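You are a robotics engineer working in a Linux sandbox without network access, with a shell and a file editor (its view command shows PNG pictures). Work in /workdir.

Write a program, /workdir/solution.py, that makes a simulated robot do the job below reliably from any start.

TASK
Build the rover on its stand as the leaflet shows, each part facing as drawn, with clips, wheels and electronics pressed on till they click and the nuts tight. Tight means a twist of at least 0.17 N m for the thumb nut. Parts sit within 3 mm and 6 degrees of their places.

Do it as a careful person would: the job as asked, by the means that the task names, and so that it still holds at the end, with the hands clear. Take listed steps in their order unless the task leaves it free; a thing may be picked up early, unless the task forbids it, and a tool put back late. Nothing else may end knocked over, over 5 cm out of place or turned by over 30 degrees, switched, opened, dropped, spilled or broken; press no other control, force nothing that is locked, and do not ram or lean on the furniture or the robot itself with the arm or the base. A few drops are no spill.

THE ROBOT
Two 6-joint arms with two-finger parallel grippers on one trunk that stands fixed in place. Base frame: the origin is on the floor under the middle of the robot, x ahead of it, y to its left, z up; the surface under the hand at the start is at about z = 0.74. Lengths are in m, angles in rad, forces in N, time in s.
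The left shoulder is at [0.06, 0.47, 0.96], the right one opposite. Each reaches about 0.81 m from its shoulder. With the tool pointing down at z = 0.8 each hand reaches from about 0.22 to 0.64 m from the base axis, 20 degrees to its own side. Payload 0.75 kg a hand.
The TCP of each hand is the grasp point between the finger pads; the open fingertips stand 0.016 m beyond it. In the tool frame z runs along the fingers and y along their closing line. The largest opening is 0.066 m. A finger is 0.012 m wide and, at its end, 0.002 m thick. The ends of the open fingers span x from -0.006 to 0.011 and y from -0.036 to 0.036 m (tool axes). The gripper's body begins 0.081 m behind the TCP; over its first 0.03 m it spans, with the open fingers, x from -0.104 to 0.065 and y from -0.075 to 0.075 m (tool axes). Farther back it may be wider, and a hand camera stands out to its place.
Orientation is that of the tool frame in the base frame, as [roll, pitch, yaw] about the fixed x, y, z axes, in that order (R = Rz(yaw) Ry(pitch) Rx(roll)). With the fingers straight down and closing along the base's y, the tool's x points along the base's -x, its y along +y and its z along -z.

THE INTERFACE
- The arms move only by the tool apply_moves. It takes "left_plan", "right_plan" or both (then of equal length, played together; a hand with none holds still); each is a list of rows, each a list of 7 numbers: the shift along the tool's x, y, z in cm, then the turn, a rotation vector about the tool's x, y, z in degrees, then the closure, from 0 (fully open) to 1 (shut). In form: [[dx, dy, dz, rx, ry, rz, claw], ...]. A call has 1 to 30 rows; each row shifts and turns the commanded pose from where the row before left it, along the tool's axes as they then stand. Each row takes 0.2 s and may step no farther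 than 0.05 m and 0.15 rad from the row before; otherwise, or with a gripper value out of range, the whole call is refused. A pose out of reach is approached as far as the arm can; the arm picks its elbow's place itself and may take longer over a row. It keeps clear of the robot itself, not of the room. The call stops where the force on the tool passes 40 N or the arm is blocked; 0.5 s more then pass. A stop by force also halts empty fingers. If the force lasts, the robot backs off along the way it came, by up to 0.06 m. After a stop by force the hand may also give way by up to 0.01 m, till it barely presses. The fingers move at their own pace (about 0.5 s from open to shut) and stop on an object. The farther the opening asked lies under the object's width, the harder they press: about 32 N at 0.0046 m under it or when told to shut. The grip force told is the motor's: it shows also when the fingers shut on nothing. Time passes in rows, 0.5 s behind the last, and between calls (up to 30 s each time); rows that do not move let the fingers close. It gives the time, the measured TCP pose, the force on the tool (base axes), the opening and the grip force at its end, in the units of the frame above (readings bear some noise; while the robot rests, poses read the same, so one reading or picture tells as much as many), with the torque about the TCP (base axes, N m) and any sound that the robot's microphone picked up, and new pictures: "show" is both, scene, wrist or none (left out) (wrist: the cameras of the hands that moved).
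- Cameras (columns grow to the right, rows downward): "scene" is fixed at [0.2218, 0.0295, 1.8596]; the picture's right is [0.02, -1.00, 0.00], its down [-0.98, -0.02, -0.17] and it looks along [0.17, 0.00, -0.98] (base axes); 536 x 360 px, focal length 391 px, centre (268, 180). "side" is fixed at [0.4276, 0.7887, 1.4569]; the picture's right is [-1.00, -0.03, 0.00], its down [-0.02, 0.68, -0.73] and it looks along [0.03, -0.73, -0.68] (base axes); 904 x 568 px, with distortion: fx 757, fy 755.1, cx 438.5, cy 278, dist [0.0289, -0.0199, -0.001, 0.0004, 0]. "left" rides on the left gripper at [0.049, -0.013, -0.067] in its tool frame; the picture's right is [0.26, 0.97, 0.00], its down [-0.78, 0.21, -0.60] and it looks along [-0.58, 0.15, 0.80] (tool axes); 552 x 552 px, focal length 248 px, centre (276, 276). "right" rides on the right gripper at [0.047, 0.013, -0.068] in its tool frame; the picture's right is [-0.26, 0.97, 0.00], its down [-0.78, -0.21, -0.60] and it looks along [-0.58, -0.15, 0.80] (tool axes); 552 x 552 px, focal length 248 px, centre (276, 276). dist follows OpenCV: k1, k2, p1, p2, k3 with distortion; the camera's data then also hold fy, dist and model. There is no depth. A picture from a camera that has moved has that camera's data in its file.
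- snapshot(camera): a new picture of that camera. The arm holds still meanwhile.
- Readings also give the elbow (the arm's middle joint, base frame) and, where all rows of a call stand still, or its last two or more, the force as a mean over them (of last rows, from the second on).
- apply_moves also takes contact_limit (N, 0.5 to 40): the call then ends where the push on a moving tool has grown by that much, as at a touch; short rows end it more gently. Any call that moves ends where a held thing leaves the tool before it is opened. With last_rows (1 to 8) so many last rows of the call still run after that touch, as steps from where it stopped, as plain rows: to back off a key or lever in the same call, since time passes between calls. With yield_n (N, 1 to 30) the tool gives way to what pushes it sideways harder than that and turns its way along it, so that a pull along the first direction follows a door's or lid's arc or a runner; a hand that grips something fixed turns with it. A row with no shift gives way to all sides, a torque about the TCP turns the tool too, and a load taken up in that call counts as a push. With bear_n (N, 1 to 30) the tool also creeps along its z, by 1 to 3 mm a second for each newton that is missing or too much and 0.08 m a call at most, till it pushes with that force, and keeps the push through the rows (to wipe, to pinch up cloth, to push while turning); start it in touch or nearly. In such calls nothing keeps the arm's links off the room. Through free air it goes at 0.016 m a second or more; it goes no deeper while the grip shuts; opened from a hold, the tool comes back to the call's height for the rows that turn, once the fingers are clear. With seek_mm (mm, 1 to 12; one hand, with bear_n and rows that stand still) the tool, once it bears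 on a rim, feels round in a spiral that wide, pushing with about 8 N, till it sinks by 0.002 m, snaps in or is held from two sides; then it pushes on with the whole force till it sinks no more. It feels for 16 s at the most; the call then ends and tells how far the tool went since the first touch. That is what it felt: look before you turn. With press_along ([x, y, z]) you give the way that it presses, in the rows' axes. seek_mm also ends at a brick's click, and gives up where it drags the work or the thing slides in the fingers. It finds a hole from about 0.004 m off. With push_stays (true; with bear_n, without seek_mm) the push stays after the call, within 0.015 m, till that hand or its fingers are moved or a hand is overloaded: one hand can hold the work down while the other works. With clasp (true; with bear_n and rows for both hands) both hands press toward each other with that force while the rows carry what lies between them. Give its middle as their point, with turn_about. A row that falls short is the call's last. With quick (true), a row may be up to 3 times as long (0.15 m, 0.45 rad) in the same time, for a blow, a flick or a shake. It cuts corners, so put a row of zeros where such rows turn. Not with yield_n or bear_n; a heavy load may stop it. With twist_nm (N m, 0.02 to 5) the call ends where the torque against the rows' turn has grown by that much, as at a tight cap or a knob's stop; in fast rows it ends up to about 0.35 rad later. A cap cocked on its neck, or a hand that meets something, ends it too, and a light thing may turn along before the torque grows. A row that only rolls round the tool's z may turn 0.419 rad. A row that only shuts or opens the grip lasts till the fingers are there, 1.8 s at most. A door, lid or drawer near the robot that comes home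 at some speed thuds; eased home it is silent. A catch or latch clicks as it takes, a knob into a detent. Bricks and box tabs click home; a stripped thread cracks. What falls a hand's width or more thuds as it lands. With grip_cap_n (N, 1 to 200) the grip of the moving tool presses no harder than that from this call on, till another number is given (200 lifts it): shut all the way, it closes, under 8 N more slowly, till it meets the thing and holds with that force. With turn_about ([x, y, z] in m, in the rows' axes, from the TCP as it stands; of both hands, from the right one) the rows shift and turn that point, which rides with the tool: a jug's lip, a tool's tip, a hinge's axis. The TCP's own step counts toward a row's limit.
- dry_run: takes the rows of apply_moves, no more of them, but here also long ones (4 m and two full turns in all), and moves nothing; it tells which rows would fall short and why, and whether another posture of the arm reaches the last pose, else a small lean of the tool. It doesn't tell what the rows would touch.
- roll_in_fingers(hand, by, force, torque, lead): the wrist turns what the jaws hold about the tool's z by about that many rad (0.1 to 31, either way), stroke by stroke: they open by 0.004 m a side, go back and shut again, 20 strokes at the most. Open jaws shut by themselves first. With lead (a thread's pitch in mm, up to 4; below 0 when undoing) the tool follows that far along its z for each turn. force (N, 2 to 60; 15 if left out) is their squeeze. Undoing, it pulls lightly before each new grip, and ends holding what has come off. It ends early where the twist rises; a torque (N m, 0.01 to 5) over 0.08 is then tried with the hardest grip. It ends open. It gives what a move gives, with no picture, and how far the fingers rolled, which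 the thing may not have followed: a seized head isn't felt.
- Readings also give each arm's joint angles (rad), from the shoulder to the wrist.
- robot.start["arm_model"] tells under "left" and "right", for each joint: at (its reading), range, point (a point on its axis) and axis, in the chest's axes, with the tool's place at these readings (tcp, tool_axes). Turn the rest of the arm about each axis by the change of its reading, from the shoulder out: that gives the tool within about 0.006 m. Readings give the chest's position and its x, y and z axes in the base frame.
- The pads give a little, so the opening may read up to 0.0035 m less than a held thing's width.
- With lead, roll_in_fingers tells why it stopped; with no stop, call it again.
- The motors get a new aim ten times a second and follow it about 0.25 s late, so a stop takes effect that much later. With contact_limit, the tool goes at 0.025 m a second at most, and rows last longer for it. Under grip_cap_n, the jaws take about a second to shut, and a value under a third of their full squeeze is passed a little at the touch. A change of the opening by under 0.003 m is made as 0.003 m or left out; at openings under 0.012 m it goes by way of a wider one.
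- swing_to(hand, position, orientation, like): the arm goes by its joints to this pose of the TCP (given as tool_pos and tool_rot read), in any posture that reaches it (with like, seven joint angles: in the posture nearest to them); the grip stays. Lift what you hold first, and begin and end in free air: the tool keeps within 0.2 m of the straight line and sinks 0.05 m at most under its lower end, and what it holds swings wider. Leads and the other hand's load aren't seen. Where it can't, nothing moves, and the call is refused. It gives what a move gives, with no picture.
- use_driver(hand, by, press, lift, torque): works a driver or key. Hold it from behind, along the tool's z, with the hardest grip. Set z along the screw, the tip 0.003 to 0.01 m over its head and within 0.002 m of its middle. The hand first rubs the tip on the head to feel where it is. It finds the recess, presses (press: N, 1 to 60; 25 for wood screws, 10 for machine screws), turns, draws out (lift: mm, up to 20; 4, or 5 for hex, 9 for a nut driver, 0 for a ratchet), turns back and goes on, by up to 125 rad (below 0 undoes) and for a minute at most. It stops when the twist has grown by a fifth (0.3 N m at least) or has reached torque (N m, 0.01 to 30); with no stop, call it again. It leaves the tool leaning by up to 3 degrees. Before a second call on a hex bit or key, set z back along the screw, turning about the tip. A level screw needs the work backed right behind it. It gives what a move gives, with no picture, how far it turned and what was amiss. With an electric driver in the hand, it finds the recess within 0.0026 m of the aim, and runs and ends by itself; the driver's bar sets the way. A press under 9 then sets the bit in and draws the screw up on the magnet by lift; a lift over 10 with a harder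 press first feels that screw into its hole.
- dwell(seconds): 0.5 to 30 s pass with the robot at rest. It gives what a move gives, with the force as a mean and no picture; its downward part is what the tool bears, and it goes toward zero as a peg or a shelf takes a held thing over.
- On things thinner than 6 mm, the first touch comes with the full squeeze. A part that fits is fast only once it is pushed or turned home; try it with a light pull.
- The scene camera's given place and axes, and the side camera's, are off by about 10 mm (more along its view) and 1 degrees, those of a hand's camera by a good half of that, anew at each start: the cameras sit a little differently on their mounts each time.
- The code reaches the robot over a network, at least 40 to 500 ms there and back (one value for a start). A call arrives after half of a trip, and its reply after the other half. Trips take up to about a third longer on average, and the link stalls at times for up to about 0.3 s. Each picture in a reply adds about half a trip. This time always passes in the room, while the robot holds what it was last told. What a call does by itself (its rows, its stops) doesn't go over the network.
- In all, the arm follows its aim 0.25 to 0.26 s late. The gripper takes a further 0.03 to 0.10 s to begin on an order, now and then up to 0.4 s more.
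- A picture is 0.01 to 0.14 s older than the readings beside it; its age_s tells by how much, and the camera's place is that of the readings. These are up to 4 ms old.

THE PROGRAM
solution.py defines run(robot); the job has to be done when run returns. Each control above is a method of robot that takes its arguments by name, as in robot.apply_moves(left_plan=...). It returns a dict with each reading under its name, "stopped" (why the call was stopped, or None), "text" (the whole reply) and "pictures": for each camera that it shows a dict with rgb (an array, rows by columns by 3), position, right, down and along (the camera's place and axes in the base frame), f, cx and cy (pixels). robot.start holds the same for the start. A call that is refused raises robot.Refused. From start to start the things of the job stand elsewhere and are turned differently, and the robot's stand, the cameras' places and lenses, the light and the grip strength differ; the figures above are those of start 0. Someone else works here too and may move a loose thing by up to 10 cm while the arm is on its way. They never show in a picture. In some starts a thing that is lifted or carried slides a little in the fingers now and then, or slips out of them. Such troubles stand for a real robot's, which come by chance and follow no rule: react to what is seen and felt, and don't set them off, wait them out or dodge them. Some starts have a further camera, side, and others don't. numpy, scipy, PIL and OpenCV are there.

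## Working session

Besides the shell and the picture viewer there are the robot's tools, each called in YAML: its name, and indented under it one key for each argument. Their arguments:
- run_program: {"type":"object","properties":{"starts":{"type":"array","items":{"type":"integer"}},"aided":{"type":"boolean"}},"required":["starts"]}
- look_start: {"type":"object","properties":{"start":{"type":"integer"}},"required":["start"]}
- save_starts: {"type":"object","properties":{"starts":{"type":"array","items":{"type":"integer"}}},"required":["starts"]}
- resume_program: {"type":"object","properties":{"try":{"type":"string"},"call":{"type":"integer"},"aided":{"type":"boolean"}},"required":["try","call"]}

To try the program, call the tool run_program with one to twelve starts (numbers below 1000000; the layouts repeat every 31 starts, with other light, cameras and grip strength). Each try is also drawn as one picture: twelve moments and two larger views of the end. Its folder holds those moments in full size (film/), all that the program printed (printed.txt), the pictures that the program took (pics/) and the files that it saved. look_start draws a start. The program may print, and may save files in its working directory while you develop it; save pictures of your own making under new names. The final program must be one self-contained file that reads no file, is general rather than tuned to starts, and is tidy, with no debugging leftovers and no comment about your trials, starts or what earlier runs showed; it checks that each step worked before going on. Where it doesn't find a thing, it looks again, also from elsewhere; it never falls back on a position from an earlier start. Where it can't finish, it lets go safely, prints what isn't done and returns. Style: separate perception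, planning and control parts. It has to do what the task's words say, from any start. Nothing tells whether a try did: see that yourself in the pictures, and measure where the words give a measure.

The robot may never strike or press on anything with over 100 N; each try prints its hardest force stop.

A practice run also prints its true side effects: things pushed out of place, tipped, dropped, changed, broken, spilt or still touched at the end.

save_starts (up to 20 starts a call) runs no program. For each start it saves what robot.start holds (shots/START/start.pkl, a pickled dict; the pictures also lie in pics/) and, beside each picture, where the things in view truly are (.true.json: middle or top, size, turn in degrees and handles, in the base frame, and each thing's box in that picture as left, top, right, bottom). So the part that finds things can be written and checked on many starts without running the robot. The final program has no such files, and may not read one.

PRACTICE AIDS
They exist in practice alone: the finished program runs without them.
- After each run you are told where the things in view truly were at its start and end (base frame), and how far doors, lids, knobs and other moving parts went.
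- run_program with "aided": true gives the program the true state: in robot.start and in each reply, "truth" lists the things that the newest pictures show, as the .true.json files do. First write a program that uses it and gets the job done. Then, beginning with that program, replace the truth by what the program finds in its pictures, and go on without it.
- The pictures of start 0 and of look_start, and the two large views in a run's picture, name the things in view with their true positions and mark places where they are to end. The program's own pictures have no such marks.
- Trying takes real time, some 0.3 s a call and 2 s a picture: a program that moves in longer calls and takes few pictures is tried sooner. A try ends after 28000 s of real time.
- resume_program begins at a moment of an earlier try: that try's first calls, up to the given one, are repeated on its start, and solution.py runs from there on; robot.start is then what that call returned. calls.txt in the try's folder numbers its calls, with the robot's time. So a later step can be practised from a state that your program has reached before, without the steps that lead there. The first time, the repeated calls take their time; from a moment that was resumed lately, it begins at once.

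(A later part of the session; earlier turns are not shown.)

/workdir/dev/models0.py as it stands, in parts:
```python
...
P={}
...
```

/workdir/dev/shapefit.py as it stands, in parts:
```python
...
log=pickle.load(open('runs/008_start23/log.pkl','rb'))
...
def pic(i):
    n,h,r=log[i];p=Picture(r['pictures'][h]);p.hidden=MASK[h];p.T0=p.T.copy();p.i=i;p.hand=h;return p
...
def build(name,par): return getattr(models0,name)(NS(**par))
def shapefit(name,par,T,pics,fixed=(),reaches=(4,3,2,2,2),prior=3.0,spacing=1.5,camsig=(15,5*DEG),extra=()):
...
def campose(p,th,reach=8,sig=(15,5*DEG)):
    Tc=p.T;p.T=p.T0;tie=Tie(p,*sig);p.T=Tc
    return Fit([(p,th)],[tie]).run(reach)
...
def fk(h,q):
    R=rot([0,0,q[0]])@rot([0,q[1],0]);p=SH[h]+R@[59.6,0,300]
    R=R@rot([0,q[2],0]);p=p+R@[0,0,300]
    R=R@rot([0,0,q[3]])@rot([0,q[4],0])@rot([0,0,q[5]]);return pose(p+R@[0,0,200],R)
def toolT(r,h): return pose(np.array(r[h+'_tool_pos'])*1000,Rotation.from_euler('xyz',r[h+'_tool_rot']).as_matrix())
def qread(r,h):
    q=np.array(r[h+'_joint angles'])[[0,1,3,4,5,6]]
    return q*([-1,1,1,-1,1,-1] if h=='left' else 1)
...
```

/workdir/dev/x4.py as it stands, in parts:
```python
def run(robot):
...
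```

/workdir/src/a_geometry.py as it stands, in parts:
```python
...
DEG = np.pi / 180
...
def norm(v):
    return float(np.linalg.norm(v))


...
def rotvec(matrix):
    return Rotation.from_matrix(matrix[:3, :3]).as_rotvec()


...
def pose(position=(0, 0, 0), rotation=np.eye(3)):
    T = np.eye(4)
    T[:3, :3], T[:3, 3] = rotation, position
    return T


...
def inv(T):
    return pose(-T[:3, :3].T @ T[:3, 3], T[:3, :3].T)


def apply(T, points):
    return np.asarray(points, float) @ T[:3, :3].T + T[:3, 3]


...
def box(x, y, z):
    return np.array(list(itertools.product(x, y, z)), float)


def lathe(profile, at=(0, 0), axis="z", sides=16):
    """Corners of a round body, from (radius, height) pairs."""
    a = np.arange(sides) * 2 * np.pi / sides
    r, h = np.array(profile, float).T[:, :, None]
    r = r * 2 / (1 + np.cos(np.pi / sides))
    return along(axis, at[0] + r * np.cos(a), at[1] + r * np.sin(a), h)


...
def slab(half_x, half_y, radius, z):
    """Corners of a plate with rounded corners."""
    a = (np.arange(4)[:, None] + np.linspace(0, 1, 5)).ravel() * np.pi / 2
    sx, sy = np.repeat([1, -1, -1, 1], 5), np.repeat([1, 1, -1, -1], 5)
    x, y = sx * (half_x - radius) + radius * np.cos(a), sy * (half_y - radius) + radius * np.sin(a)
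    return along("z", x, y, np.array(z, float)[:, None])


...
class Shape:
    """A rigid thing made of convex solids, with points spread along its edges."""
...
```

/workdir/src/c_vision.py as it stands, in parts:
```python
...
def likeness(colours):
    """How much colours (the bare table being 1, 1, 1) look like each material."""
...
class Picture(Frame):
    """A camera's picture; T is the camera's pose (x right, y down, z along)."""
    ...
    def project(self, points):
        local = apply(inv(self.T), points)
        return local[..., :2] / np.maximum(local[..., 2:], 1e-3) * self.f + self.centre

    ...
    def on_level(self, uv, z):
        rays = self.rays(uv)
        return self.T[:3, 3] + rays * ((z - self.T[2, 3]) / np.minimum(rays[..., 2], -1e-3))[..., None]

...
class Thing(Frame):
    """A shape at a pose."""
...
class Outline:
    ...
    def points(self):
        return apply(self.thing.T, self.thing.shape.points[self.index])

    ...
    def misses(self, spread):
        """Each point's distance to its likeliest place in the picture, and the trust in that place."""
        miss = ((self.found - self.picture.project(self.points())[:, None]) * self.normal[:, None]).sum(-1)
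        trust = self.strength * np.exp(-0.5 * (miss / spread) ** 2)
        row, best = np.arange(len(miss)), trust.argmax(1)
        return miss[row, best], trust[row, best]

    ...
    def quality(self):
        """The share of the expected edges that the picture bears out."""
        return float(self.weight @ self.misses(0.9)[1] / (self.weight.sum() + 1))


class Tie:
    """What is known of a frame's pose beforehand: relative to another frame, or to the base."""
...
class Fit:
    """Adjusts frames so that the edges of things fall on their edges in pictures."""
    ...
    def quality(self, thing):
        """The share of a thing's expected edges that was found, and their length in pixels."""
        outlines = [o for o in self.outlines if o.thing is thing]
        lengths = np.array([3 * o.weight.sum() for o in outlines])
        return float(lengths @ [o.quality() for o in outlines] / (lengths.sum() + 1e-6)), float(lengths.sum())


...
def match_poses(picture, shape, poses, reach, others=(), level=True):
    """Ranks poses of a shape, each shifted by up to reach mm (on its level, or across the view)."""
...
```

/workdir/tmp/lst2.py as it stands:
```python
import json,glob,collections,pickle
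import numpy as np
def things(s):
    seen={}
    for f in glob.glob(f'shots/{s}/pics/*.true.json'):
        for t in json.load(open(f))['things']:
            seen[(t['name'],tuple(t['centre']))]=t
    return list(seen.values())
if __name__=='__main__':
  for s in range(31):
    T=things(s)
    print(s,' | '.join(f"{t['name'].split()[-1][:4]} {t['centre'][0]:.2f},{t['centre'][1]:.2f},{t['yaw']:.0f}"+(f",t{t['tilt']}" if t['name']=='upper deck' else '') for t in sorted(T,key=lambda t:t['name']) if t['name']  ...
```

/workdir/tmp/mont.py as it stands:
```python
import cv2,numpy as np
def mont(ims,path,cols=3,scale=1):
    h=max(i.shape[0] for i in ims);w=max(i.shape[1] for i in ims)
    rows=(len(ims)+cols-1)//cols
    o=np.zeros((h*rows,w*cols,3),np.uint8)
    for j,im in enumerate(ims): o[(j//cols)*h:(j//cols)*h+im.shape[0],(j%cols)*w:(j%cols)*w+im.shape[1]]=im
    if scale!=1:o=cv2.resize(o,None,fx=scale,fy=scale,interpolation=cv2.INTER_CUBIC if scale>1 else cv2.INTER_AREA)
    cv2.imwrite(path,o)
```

View /workdir/tmp/a.png

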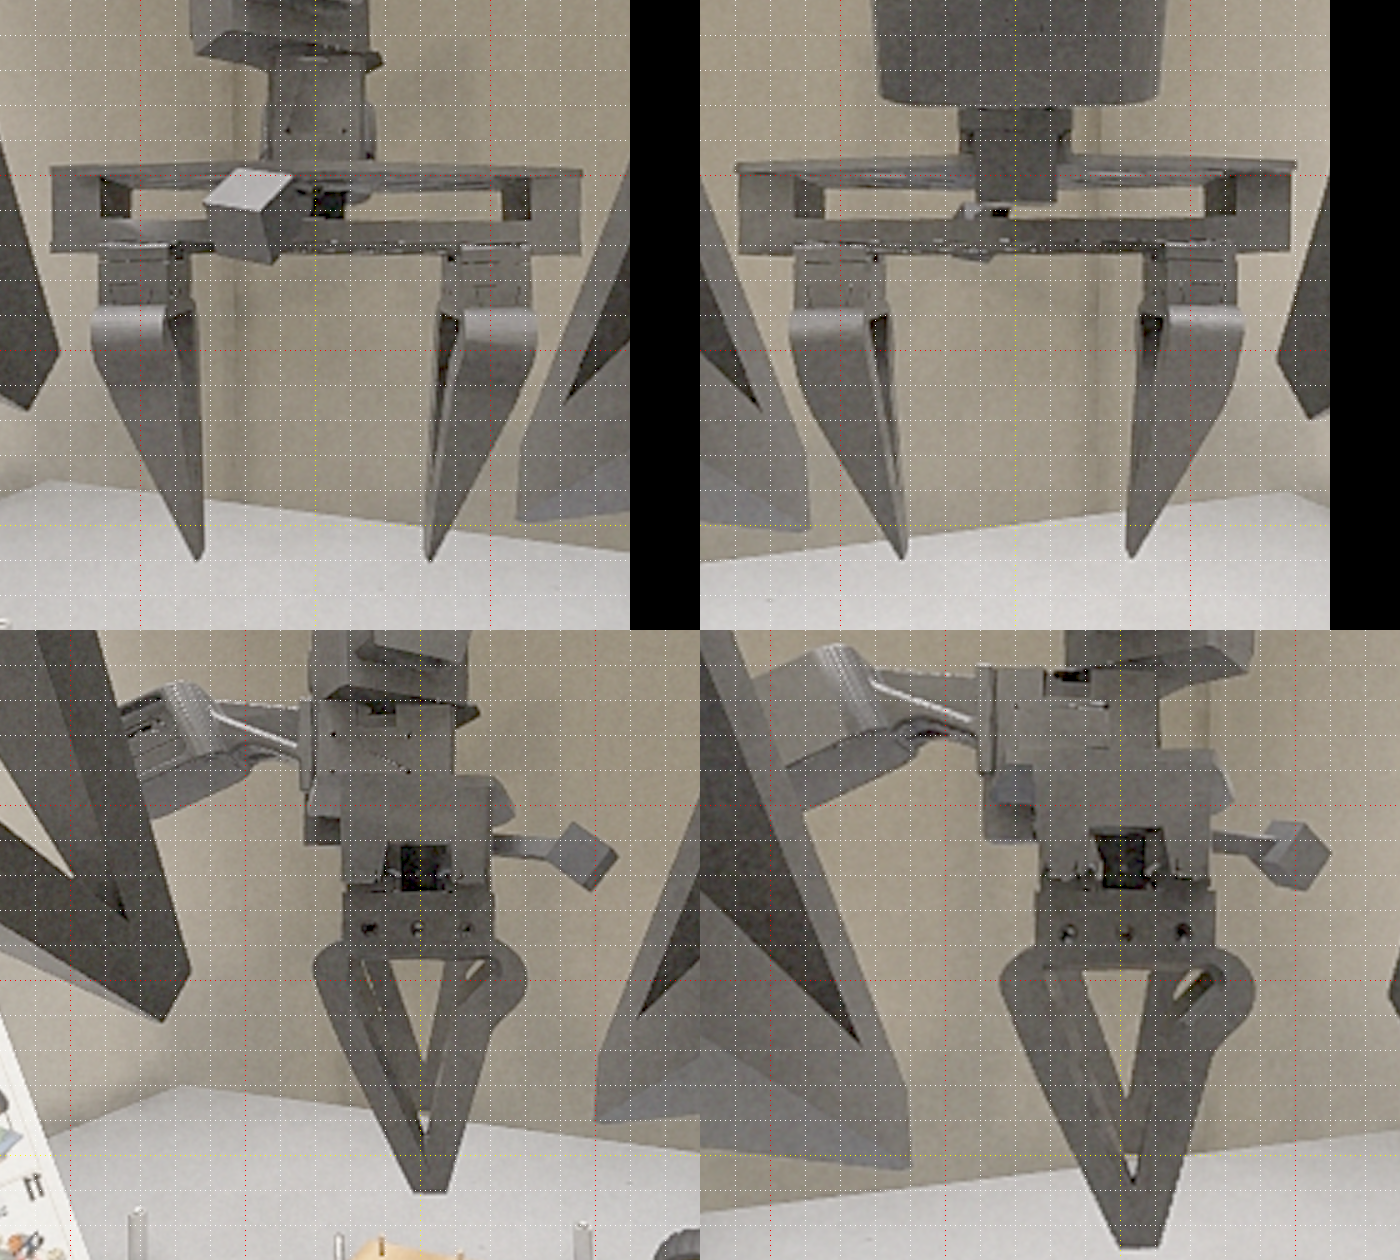

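```bash
cd /workdir
cat > src/b_models.py <<'E'
# ======================================================================================
# Models of the kit. The rover's frame: x across, y to the rear, z up from the chassis plate.
# ======================================================================================

SIDES = (-1, 1)
POSTS = [(43, 73.5), (-43, 73.5), (38, -71.5), (-38, -71.5)]
STAND_HEIGHT, PLATE = 40.0, 4.0


def mark(radius, z, at=(0, 0)):
    """The mouth of a hole in a level face."""
    return rod(radius, (z, z + 0.05), at, sides=12), "hole"


def stand_pieces():
    top = STAND_HEIGHT
    pieces = [(box((-27, 27), (-45.5, 74.5), (0, top)), "wood"), (box((-45, 45), (-35.5, 64.5), (0, 3.5)), "white")]
    pieces += [(lathe([(r, top), (r, top + 9.5), (r - 1.4, top + 13)], (0, y), sides=12), "metal")
               for r, y in ((2.4, 2.5), (3.9, 62.5))]
    return pieces + [mark(3.1, 3.5, (37 * k, y)) for k in SIDES for y in (-25.5, 54.5)]


def chassis_pieces():
    pieces = [(slab(52.5, 83.5, 9, (-PLATE, 0)), "blue"), mark(2.3, 0, (0, 2.5)), mark(3.95, 0, (0, 62.5)),
              (rod(8, (-21, -PLATE), (0, -68)), "other")]
    for at in POSTS:
        pieces += [(rod(2.2, (0, 45.6), at, sides=12), "blue"),
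                   (lathe([(2.47, 45.6), (2.47, 60.7), (1.5, 62.2)], at, sides=12), "metal")]
    for k in SIDES:
        walls = [((36, 38.6), (-60.1, -14.9), 8.5), ((22.3, 36), (-60.1, -57.5), 8.5), ((22.3, 36), (-17.5, -14.9), 8.5),
                 ((28.8, 49.3), (-11.9, -9.5), 7.2), ((28.8, 49.3), (61.5, 63.9), 7.2)]
        walls += [(x, y, 7.2) for x in ((26.4, 28.8), (49.3, 51.7)) for y in ((-11.9, 13.6), (31.3, 63.9))]
        pieces += [(box(k * np.array(x), y, (0, height)), "blue") for x, y, height in walls]
    return pieces


def deck_pieces():
    pieces = [(slab(52.5, 83.5, 9, (-PLATE, 0)), "white"), (box((-22, 22), (-13.5, -3.5), (18, 27.6)), "black"),
              (rod(9, (0, 8.4), (0, -37.5)), "black"), mark(4.26, 8.4, (0, -37.5)),
              (box((-10.9, 10.9), (-74.4, -64.4), (0, 9.8)), "black"),
              (box((-6.2, 6.2), (-70.7, -68.1), (9.8, 9.85)), "hole")]
    pieces += [mark(2.9, 0, at) for at in POSTS]
    for k in SIDES:
        pieces += [(box((14 * k, 22 * k), (-13.5, -3.5), (0, 18)), "black")]
        for y in (16.5, 72.5):
            pieces += [(rod(3.5, (0, 4.8), (21 * k, y), sides=12), "metal"),
                       (lathe([(1.5, 4.8), (1.5, 9.4), (0.75, 10.9)], (21 * k, y), sides=8), "metal")]
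    return pieces


def battery_pieces():
    return [(slab(35, 19, 4.3, (0, 20.4)), "green"), (box((-25, 25), (-13, 13), (20.4, 20.6)), "white")]


def motor_pieces():
    return [(box((-9.6, 9.6), (-12.8, 34.5), (-11, 11)), "yellow"), (rod(10.1, (-31.2, -12.8), axis="y"), "metal"),
            (rod(10.1, (-35, -31.2), axis="y"), "black"),
            (lathe([(2.56, 9.6), (2.56, 25), (1.6, 27)], (23.6, 0), "x", 12), "white")]


def clip_pieces():
    depth = (-7.6, 7.6)
    legs = [(np.vstack([box((9.9 * k, 13.3 * k), depth, (-15.2, 4.4)), box((11.1 * k, 13.3 * k), depth, (-17.6,))]), "red")
            for k in SIDES]
    return legs + [(box((-13.3, 13.3), depth, (4.4, 8.4)), "red"), (box((-6, 6), depth, (8.4, 18)), "red")]


def wheel_pieces():
    """The axle lies along x; the spoked side faces +x."""
    pieces = [(lathe([(30, -12.7), (32.5, -9.5), (32.5, 9.5), (30, 12.7)], axis="x", sides=32), "black"),
              (rod(24.3, (-12.8, 12.8), axis="x", sides=24), "yellow"), (rod(3, (-12.85, -12.8), axis="x"), "hole")]
    return pieces


def spacer_pieces():
    return [(rod(6, (-21, 21)), "metal"), mark(3.2, 21), mark(3.2, -21.05)]


def nut_pieces():
    return [(rod(12, (4, 13), sides=24), "brass"), (rod(7, (0, 4)), "brass"), mark(2.75, 13), mark(2.75, -0.05)]


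def board_pieces():
    pieces = [(slab(26.7, 34, 3.3, (0, 1.6)), "green"), (box((-7.1, 7.1), (19.9, 34), (1.6, 12)), "white"),
              (box((-6.9, 6.9), (-8.9, 4.9), (1.6, 2.8)), "hole")]
    for k in SIDES:
        pieces += [(box((21.5 * k, 26.6 * k), (-22, 22), (1.6, 10.1)), "black")]
        pieces += [mark(1.9, 1.6, (21 * k, y)) for y in (-28, 28)]
    return pieces


def sensor_pieces():
    blade = np.vstack([box((-6, 6), (-1.1, 1.1), (0, -6.5)), box((-5.3, 5.3), (-0.4, 0.4), (-8,))])
    pieces = [(box((-22.5, 22.5), (-0.8, 0.6), (5, 26)), "blue"), (box((-14, 14), (0.6, 1.9), (10, 21)), "black"),
              (box((-8, 8), (-2.1, 2.1), (0, 5)), "black"), (blade, "brass")]
    return pieces + [(rod(8, (-13, -0.8), (12.8 * k, 15.5), "y"), "metal") for k in SIDES]


def beacon_pieces():
    return [(rod(10.65, (0, 9)), "black"), (lathe([(10.25, 9), (10.25, 21), (8.15, 26)]), "orange"),
            (lathe([(2.6, -8), (3.7, -7), (3.7, 0)], sides=12), "black")]
E
cat > dev/lib.py <<'E'
import sys,pickle,json,os,time,glob
sys.path[:0]=['/workdir/tmp']
for f in sorted(glob.glob('/workdir/src/*.py')): exec(compile(open(f).read(),f,'exec'))
from mont import mont
from lst2 import things as truth
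np.set_printoptions(precision=2,suppress=True,linewidth=200)
def overlay(p,outs,sc=2,size=None,pad=25,label=''):
    uv=np.vstack([p.project(o.points()) for o in outs]+[np.zeros((0,2))])
    if not len(uv): uv=np.array([[200,200],[300,300.]])
    c=(uv.min(0)+uv.max(0))/2;half=np.ptp(uv,axis=0).max()/2+pad
    if size: sc=size/(2*half)
    M=np.array([[sc,0,-(c[0]-half)*sc],[0,sc,-(c[1]-half)*sc]])
    im=cv2.warpAffine(p.rgb[...,::-1].copy(),M,(int(2*half*sc+.5),)*2,flags=cv2.INTER_CUBIC)
    for o in outs:
        if not len(o.index):continue
        t=o.misses(0.9)[1]
        for q,tt in zip(p.project(o.points())@M[:,:2].T+M[:,2],t):
            cv2.circle(im,tuple((q*16).astype(int)),10,(0,255,0) if tt>0.3 else (0,0,255),-1,cv2.LINE_AA,4)
    cv2.putText(im,'%s %s'%(label,' '.join('%.2f'%o.quality() for o in outs[:4])),(5,20),0,0.6,(0,255,255),2)
    return im
def start(s): return pickle.load(open(f'/workdir/shots/{s}/start.pkl','rb'))
E
cat > tmp/s1.py <<'E'
exec(open('dev/lib.py').read())
sh=Shape(stand_pieces());ims=[];out={}
for s in range(31):
    st=start(s);best=None
    for cam in ('scene','side','left','right'):
        p=Picture(st['pictures'][cam])
        m=(likeness(p.colour)[...,MATERIAL['wood']]>0.4).astype('u1')
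        n,lab,stats,cen=cv2.connectedComponentsWithStats(m)
        for k in range(1,n):
            c=p.on_level(cen[k],775);area=stats[k,4]*(norm(c-p.T[:3,3])/p.f)**2
            if area<2500 or area>16000 or abs(c[1])>200 or not 300<c[0]<700: continue
            poses=[pose([c[0],c[1],740],rot([0,0,a*DEG]))@pose(-sh.centre*[1,1,0]) for a in range(-130,-49,6)]
            for sc,T in match_poses(p,sh,poses,30)[:1]:
                th=Thing(sh,T);F=Fit([(p,th)],[Tie(th,(10,10,8),(1*DEG,1*DEG,.2))]).run(4,300);q=F.quality(th)[0]
                if best is None or q>best[0]:best=(q,th.T,cam,overlay(p,F.outlines,size=150,label=s))
    if best is None: print(s,None);continue
    T=best[1];ims.append(best[3]);out[s]=T
    ch=[t for t in truth(s) if t['name']=='rover chassis'][0];dk=[t for t in truth(s) if t['name']=='upper deck'][0]
    d=lambda p:(int(np.hypot(p[0]-60,p[1]-470)),int(np.hypot(p[0]-60,p[1]+470)))
    print(s,best[2],'%.2f'%best[0],T[:2,3].round(),round(rotvec(T)[2]/DEG),'c',d(T[:3,3]),'posts',[min(d(apply(T,[*a,0]))) for a in POSTS],'chassis',d(np.array(ch['centre'])*1000),ch['yaw'],'deck',d(np.array(dk['centre'])*1000),dk['yaw'])
mont(ims,'tmp/a.png',8);pickle.dump(out,open('dev/stands.pkl','wb'))
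E
rm -f tmp/a.png; python3 tmp/s1.py
```

```text
0 scene 0.74 [514.  99.] -90 c (585, 727) posts [669, 620, 559, 506] chassis (546, 942) -96.0 deck (1004, 623) 2.0
1 right 0.79 [ 516. -111.] -90 c (738, 580) posts [616, 665, 501, 553] chassis (637, 737) -98.0 deck (1174, 626) 142.0
2 side 0.64 [530. -61.] -90 c (709, 622) posts [655, 706, 543, 597] chassis (598, 778) -95.0 deck (857, 567) -70.0
3 scene 0.75 [495.  -7.] -90 c (645, 635) posts [659, 667, 559, 569] chassis (526, 787) -90.0 deck (1024, 518) -50.0
4 scene 0.79 [448. -31.] -90 c (633, 586) posts [608, 650, 511, 560] chassis (496, 742) -90.0 deck (827, 448) -97.0
5 scene 0.81 [466.   4.] -91 c (617, 624) posts [643, 641, 551, 542] chassis (549, 828) -95.0 deck (804, 506) -102.0
6 side 0.57 [467.  98.] -90 c (551, 698) posts [634, 582, 529, 473] chassis (512, 844) -93.0 deck (974, 675) 148.0
7 scene 0.69 [490.  23.] -90 c (620, 654) posts [675, 645, 579, 543] chassis (513, 776) -96.0 deck (1017, 535) -177.0
8 scene 0.79 [436.   5.] -90 c (597, 606) posts [623, 616, 532, 524] chassis (427, 751) -80.0 deck (1045, 561) 132.0
9 side 0.56 [514.   2.] -90 c (651, 654) posts [680, 676, 578, 575] chassis (605, 838) -83.0 deck (790, 563) 76.0
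10 scene 0.73 [427. -60.] -90 c (644, 550) posts [572, 631, 475, 536] chassis (449, 703) -84.0 deck (1068, 527) -152.0
11 right 0.81 [430. -63.] -90 c (649, 550) posts [574, 632, 474, 535] chassis (561, 707) -88.0 deck (721, 489) 89.0
12 scene 0.78 [497.  39.] -90 c (613, 670) posts [690, 641, 594, 536] chassis (461, 846) -87.0 deck (969, 604) -79.0
13 scene 0.75 [413. -70.] -90 c (644, 533) posts [557, 615, 458, 520] chassis (477, 740) -88.0 deck (1034, 560) -55.0
14 scene 0.74 [427. -49.] -90 c (635, 558) posts [580, 640, 483, 546] chassis (480, 724) -84.0 deck (812, 420) -103.0
15 scene 0.82 [429.  86.] -90 c (532, 667) posts [614, 558, 515, 455] chassis (464, 792) -91.0 deck (933, 546) 119.0
16 scene 0.70 [434. 104.] -90 c (523, 685) posts [606, 552, 503, 445] chassis (379, 864) -85.0 deck (838, 518) -173.0
17 scene 0.67 [ 523. -114.] -89 c (745, 584) posts [622, 668, 504, 554] chassis (555, 741) -92.0 deck (868, 573) 18.0
18 scene 0.74 [405.  68.] -90 c (529, 639) posts [610, 550, 518, 455] chassis (445, 806) -89.0 deck (943, 590) -16.0
19 scene 0.73 [494.  -0.] -90 c (639, 639) posts [662, 663, 563, 563] chassis (531, 835) -96.0 deck (730, 544) -123.0
20 scene 0.80 [408.  60.] -89 c (538, 633) posts [618, 558, 528, 464] chassis (407, 816) -97.0 deck (716, 570) 163.0
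21 left 0.63 [478. 109.] -95 c (552, 714) posts [637, 592, 521, 472] chassis (470, 844) -108.0 deck (736, 669) 20.0
22 left 0.66 [437. -51.] -93 c (642, 563) posts [582, 644, 489, 553] chassis (560, 737) -92.0 deck (833, 472) -177.0
23 right 0.70 [402. -55.] -86 c (626, 537) posts [563, 620, 461, 522] chassis (431, 693) -92.0 deck (795, 478) 112.0
24 scene 0.73 [531.  90.] -90 c (605, 731) posts [689, 640, 578, 526] chassis (507, 852) -94.0 deck (734, 649) -101.0
25 scene 0.78 [423. 108.] -89 c (512, 682) posts [595, 539, 496, 436] chassis (410, 858) -112.0 deck (672, 507) -94.0
26 scene 0.76 [ 470. -104.] -91 c (705, 549) posts [579, 632, 471, 527] chassis (560, 705) -77.0 deck (1074, 502) -25.0
27 scene 0.73 [428.  57.] -90 c (552, 643) posts [634, 575, 539, 477] chassis (433, 890) -84.0 deck (928, 536) -92.0
28 scene 0.83 [499.   5.] -91 c (639, 647) posts [669, 665, 571, 563] chassis (525, 807) -87.0 deck (1015, 664) -67.0
29 scene 0.77 [497.  14.] -89 c (631, 652) posts [675, 655, 576, 555] chassis (528, 763) -67.0 deck (1008, 513) -125.0
30 side 0.69 [474.  92.] -91 c (560, 698) posts [644, 592, 537, 482] chassis (464, 901) -82.0 deck (746, 654) -168.0
```

View /workdir/tmp/a.png

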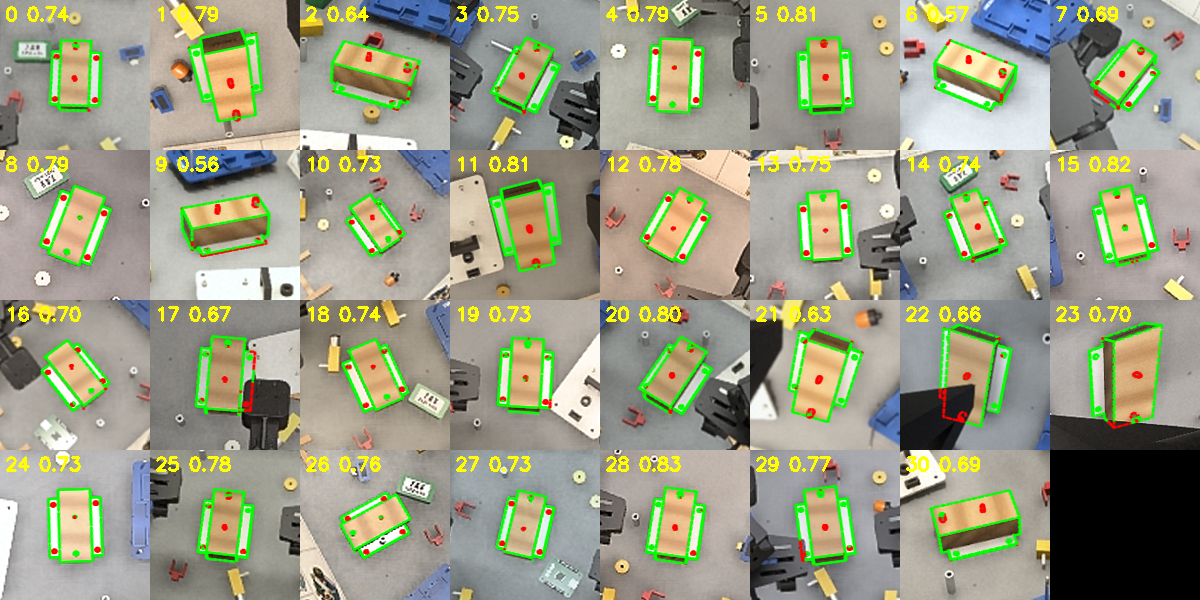

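```bash
cd /workdir
rm -f tmp/a.png; python3 - <<'E'
exec(open('dev/lib.py').read())
ims=[]
for s,c in ((0,'scene'),(1,'scene'),(17,'scene'),(2,'scene'),(1,'side'),(17,'side')):
    im=start(s)['pictures'][c]['rgb'][...,::-1];k=780/im.shape[1];ims.append(cv2.resize(im,None,fx=k,fy=k,interpolation=cv2.INTER_CUBIC))
mont(ims,'tmp/a.png',2)
E
```

```text
(no output)
```

View /workdir/tmp/a.png

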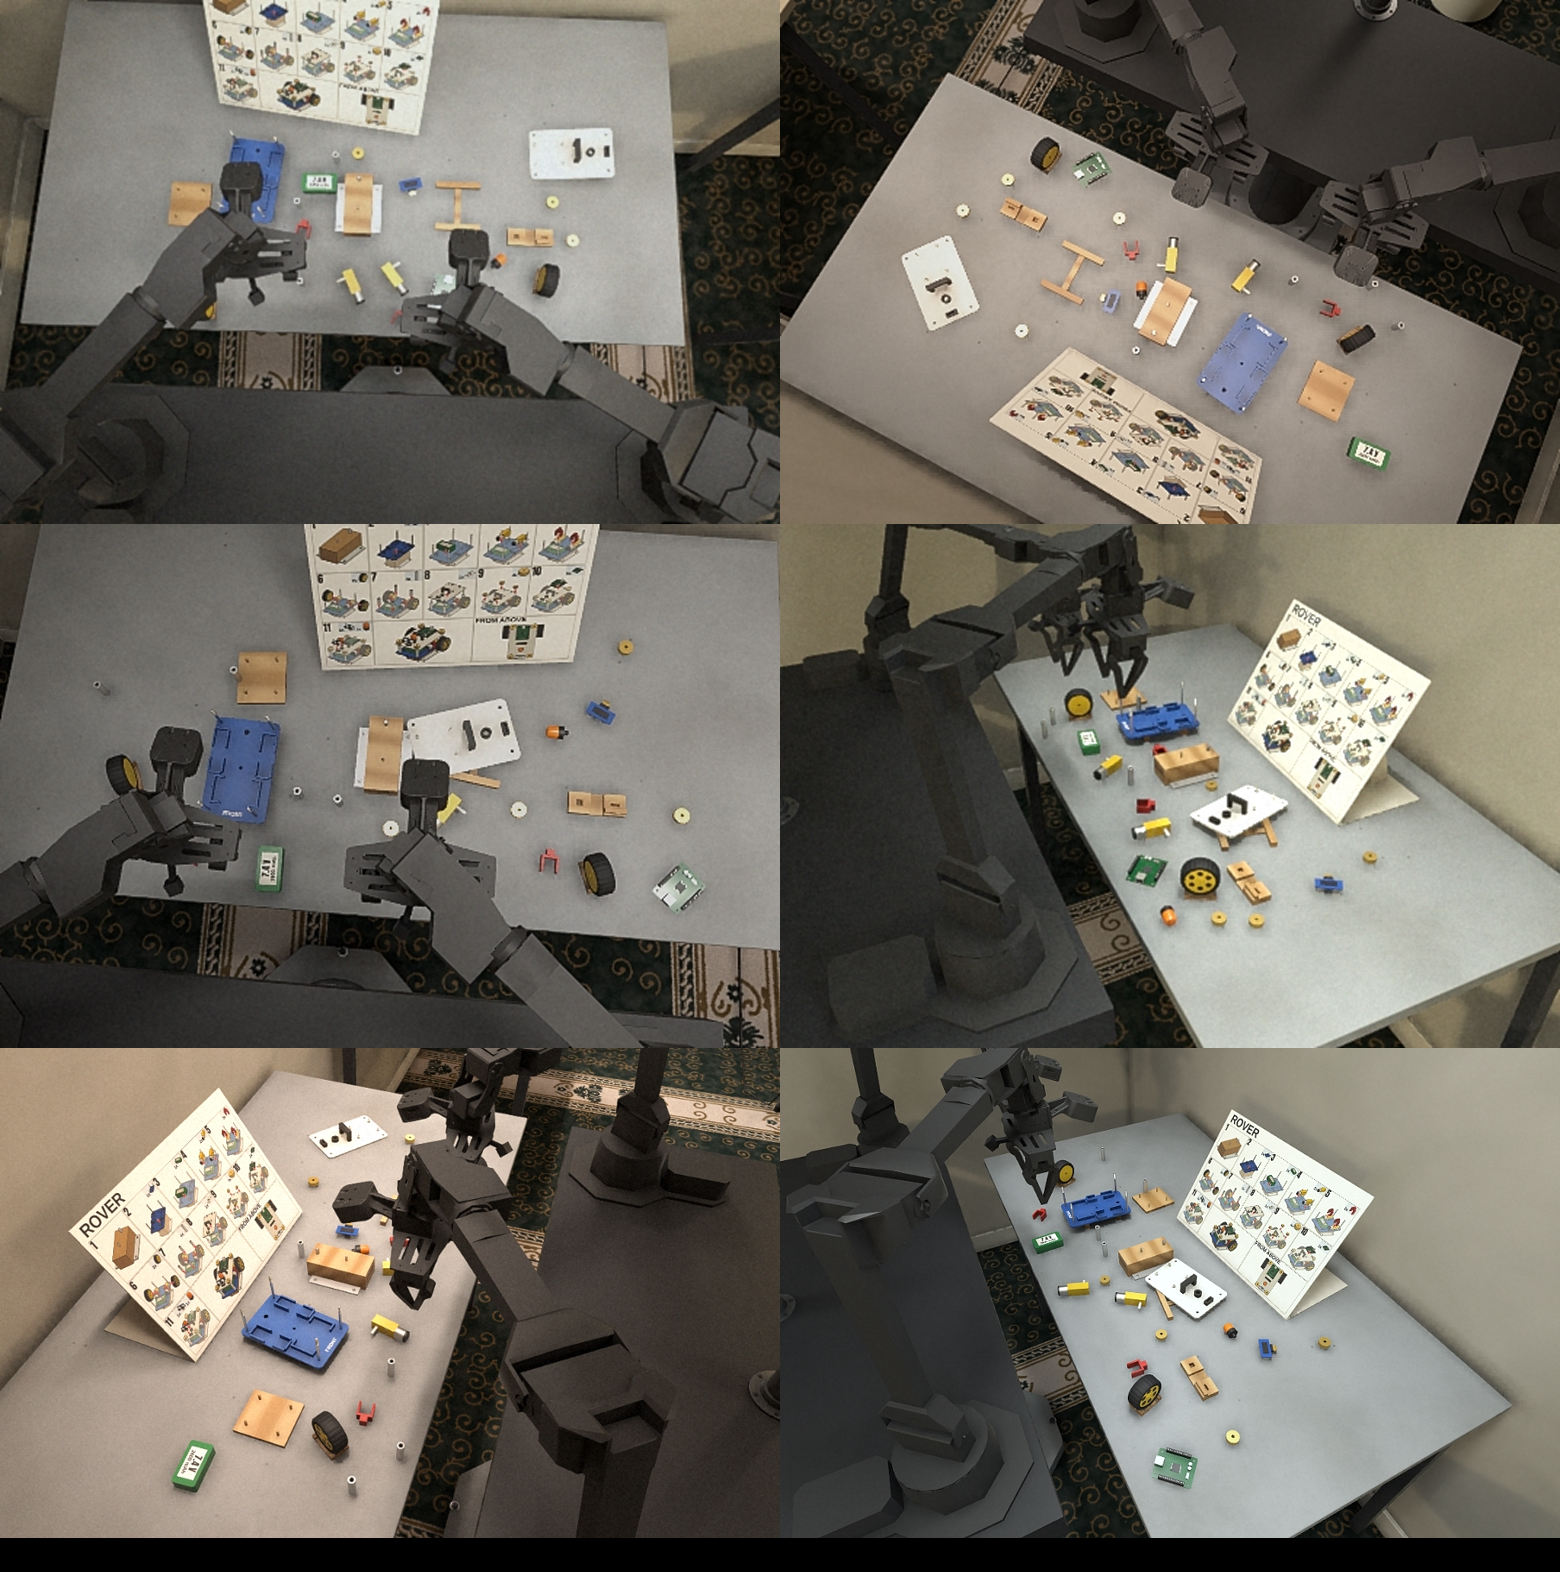

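```bash
cd /workdir; cat >> dev/models0.py <<'E'
def fingers(p):
    h=p.h
    return [(np.vstack([box((p.x0,p.x1),(k*(h+p.g),k*(h+p.t)),(16,)),box((p.x2,),(k*(h+p.i2),k*(h+p.o2)),(-25,)),box((p.x3,),(k*(h+p.i3),k*(h+p.o3)),(-25,))]),'black') for k in (-1,1)]
P['fingers']=dict(h=33,g=0,x0=-2.5,x1=7.5,t=2,x2=-19,x3=18,i2=4,o2=18,i3=4,o3=18)
E
cat > tmp/g2.py <<'E'
exec(open('dev/shapefit.py').read())
def mk(r,h,label):
    p=Picture(r['pictures'][h]);p.T=p.T0=inv(toolT(r,h))@p.T;p.i=label;p.hand=h;return p
pics=[mk(pickle.load(open(f'shots/{s}/start.pkl','rb')),h,f'{s}{h[0]}') for s in range(31) for h in ('left','right')]
for h in (0,1):
    M=np.array([p.T for p in pics[h::2]]);print(M.mean(0).round(4).tolist(),M[:,:3,3].std(0))
par=dict(P['fingers']);T=np.eye(4)
for it in range(2):
    sh=Shape(build('fingers',par),1.0);th=Thing(sh,T);qs=[]
    for p in pics:
        best=None
        for dz in (-12,-6,0,6,12):
            p.T=p.T0
            for s,TT in match_poses(p,sh,[pose(p.T[:3,2]*dz)],20,level=False):
                p.T=inv(TT)@p.T0;F=campose(p,th,8,sig=(7,.6*DEG));q=F.quality(th)[0]
                if best is None or q>best[0]:best=(q,p.T)
        p.T=best[1];qs.append(best[0])
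    print(np.array(qs))
    good=[p for p,q in zip(pics,qs) if q>np.median(qs)*.75]
    th,outs=shapefit('fingers',par,T,good,fixed=['h'],reaches=(8,6,4,3,2),camsig=(6,.6*DEG),spacing=1)
    D=np.array([p.T[:3,3]-p.T0[:3,3] for p in good]);print(D.mean(0),D.std(0))
print(pics[46].T[:3,3]-pics[46].T0[:3,3],pics[47].T[:3,3]-pics[47].T0[:3,3])
pickle.dump(par,open('dev/fingers.pkl','wb'))
mont([overlay(p,[o],size=400) for p,o in list(zip(good,outs))[:8]],'tmp/a.png',4)
E
rm -f tmp/a.png; python3 tmp/g2.py | grep -v '^quality\|^ 0'
```

```text
[[0.2561, -0.7756, -0.5769, 47.5144], [0.9667, 0.2054, 0.1529, -12.4423], [-0.0001, -0.5968, 0.8024, -68.3303], [0.0, 0.0, 0.0, 1.0]] [0.96 0.84 0.78]
[[-0.2561, -0.7757, -0.5768, 47.3603], [0.9667, -0.2055, -0.1527, 12.7202], [-0.0001, -0.5966, 0.8025, -66.7083], [0.0, 0.0, 0.0, 1.0]] [0.69 0.6  0.25]
[0.37 0.36 0.34 0.4  0.36 0.38 0.38 0.35 0.39 0.36 0.39 0.36 0.32 0.31 0.34 0.34 0.35 0.36 0.34 0.36 0.32 0.4  0.35 0.37 0.39 0.35 0.4  0.39 0.39 0.31 0.37 0.37 0.35 0.37 0.37 0.39 0.38 0.37 0.38
fingers g=-1.34 x0=0.22(~0.7) x1=9.71(~0.7) t=0.23 x2=-14.12(~0.7) x3=18.00(~0.7) i2=2.45 o2=15.97 i3=2.42 o3=17.78
[-0.63  0.15  2.8 ] [5.03 4.22 5.56]
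[0.49 0.48 0.56 0.54 0.47 0.53 0.5  0.53 0.52 0.52 0.52 0.52 0.46 0.53 0.55 0.54 0.52 0.51 0.49 0.51 0.51 0.55 0.53 0.54 0.53 0.49 0.53 0.51 0.53 0.33 0.52 0.53 0.55 0.52 0.5  0.53 0.49 0.52 0.56
fingers g=-1.03 x0=0.26(~0.7) x1=9.84(~0.7) t=0.52 x2=-13.92(~0.7) x3=18.16(~0.7) i2=2.68 o2=17.14 i3=2.71 o3=18.07
[-0.03  0.18  2.45] [5.2  3.63 5.21]
[-9.53  2.81 10.61] [-1.8  9.2 -3.6]
```

View /workdir/tmp/a.png

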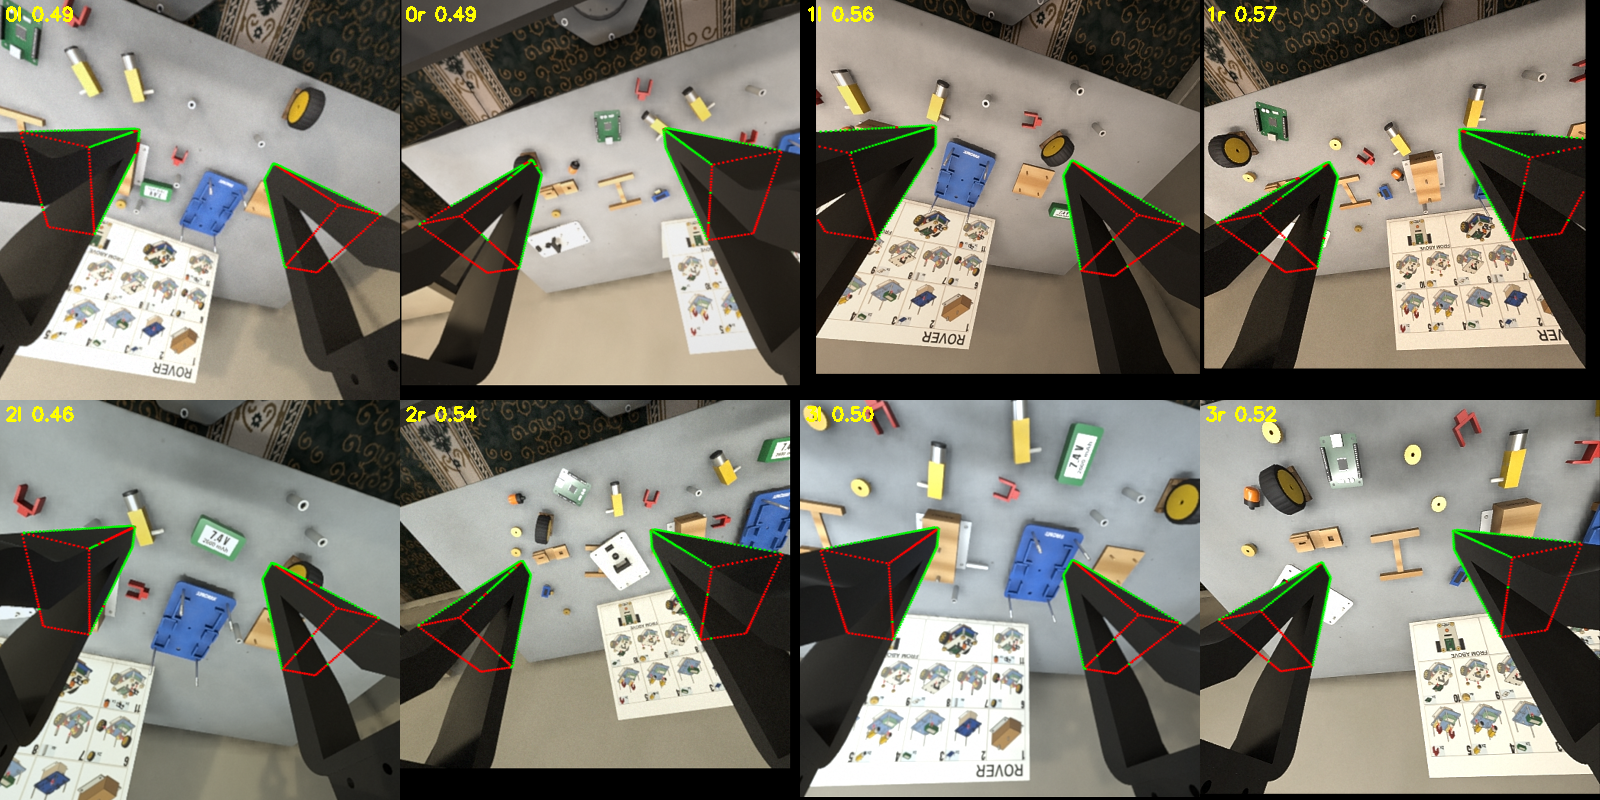

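```bash
cd /workdir; cat > tmp/g3.py <<'E'
exec(open('dev/shapefit.py').read())
lg=pickle.load(open('runs/009_start23/log.pkl','rb'))[28:]
par=pickle.load(open('dev/fingers.pkl','rb'))
def mk(r,h,label):
    p=Picture(r['pictures'][h]);p.T=p.T0=inv(toolT(r,h))@p.T;p.i=label;p.hand=h;return p
pics=[mk(r,h,r[h+'_width']) for n,h,r in lg]
print(np.array([p.T[:3,3] for p in pics]).T)
M=np.array([(inv(toolT(r,h))@pic(i).T)[:3,3] for i,(n,h,r) in enumerate(log)]);print(M[:46].mean(0),M[:46].std(0),M[46:].mean(0),M[46:].std(0))
p=pics[0];th=Thing(Shape(build('fingers',par),1),np.eye(4));p.T=pose([-9.5,2.8,10.6])@p.T;campose(p,th,8,sig=(7,.6*DEG));C=p.T;print(C[:3,3]-p.T0[:3,3])
ims=[]
for p in pics:
    p.T=C;out=[];oo=[]
    for k in (0,1):
        q=dict(par);q['h']=p.i*500;th=Thing(Shape(build('fingers',q)[k:k+1],1),np.eye(4))
        F=Fit([(p,th)],[Tie(th,(.01,3,.01),1e-4)]).run(10);out.append(th.T[1,3]);oo+=F.outlines
    print(p.i,np.array(out));ims.append(overlay(p,oo,size=400))
mont(ims,'tmp/a.png',3)
E
rm -f tmp/a.png; python3 tmp/g3.py
```

```text
[[ 46.83  46.88  46.79  46.9   46.87  46.77]
 [-11.95 -11.68 -11.78 -11.7  -11.89 -11.88]
 [-68.66 -68.52 -68.52 -68.22 -68.32 -68.32]]
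[ 47.48 -12.42 -68.59] [0.77 0.93 0.17] [ 47.34  12.39 -66.49] [0.9  0.78 0.25]
[-9.9   3.24 10.61]
0.066 [-0.    0.01]
0.053 [-0.25  0.27]
0.04 [-0.48  0.53]
0.026 [-0.73  0.81]
0.013 [-0.99  1.03]
0.0 [-0.16  0.23]
```

```bash
cd /workdir; sed -i "s/par=dict(P\['fingers'\]);T=np.eye(4)/par=dict(h=33,g=.15,x0=-2,x1=8,t=1.8,x2=-16.2,x3=16.8,i2=3.9,o2=18.5,i3=3.9,o3=19.3);T=np.eye(4)/; s/fixed=\['h'\]/fixed=['h','g','x0']/; s/range(2):/range(1):/" tmp/g2.py; python3 tmp/g2.py | grep -v '^quality\|^ 0\|^\[0\.\|^\[\['; cat > tmp/g4.py <<'E'
exec(open('dev/shapefit.py').read())
for sl in (slice(0,46),slice(46,None)):
    A=[];b=[];rr=[]
    for i,(n,h,r) in list(enumerate(log))[sl]:
        T=toolT(r,h);C=pic(i).T;A.append(np.c_[T[:3,:3],np.eye(3)]);b.append(C[:3,3]-T[:3,3]);rr.append(rotvec(inv(T)@C))
    A=np.vstack(A);b=np.concatenate(b);x=np.linalg.lstsq(A,b,rcond=None)[0];print(x,(A@x-b).reshape(-1,3).std(0),np.std(rr,0)*1000)
    D=np.array([gap(fk(h,qread(r,h)),toolT(r,h)) for n,h,r in log[sl]])*[1,1,1,1e3,1e3,1e3];print(D.mean(0),D.std(0))
E
python3 tmp/g4.py
```

```text
fingers x1=7.94 t=1.75 x2=-16.19 x3=16.30 i2=3.87 o2=19.33 i3=3.80 o3=19.16
[-0.8  -0.04 -0.17] [5.27 3.99 5.16]
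[-10.45   2.39   7.93] [-2.38  9.99 -6.76]
[ 47.5  -12.57 -67.61   1.02   0.6    1.01] [0.17 0.14 0.15] [1.21 1.23 0.73]
[ 0.01 -0.01  0.35 -0.1   0.12  0.77] [0.3  0.22 0.28 1.08 1.07 1.17]
[ 47.52  12.57 -67.71   1.    -0.53  -1.29] [0.18 0.17 0.15] [1.14 1.46 0.64]
[-0.04 -0.04  0.23 -0.08  0.05 -0.91] [0.29 0.3  0.35 0.99 1.26 1.05]
```

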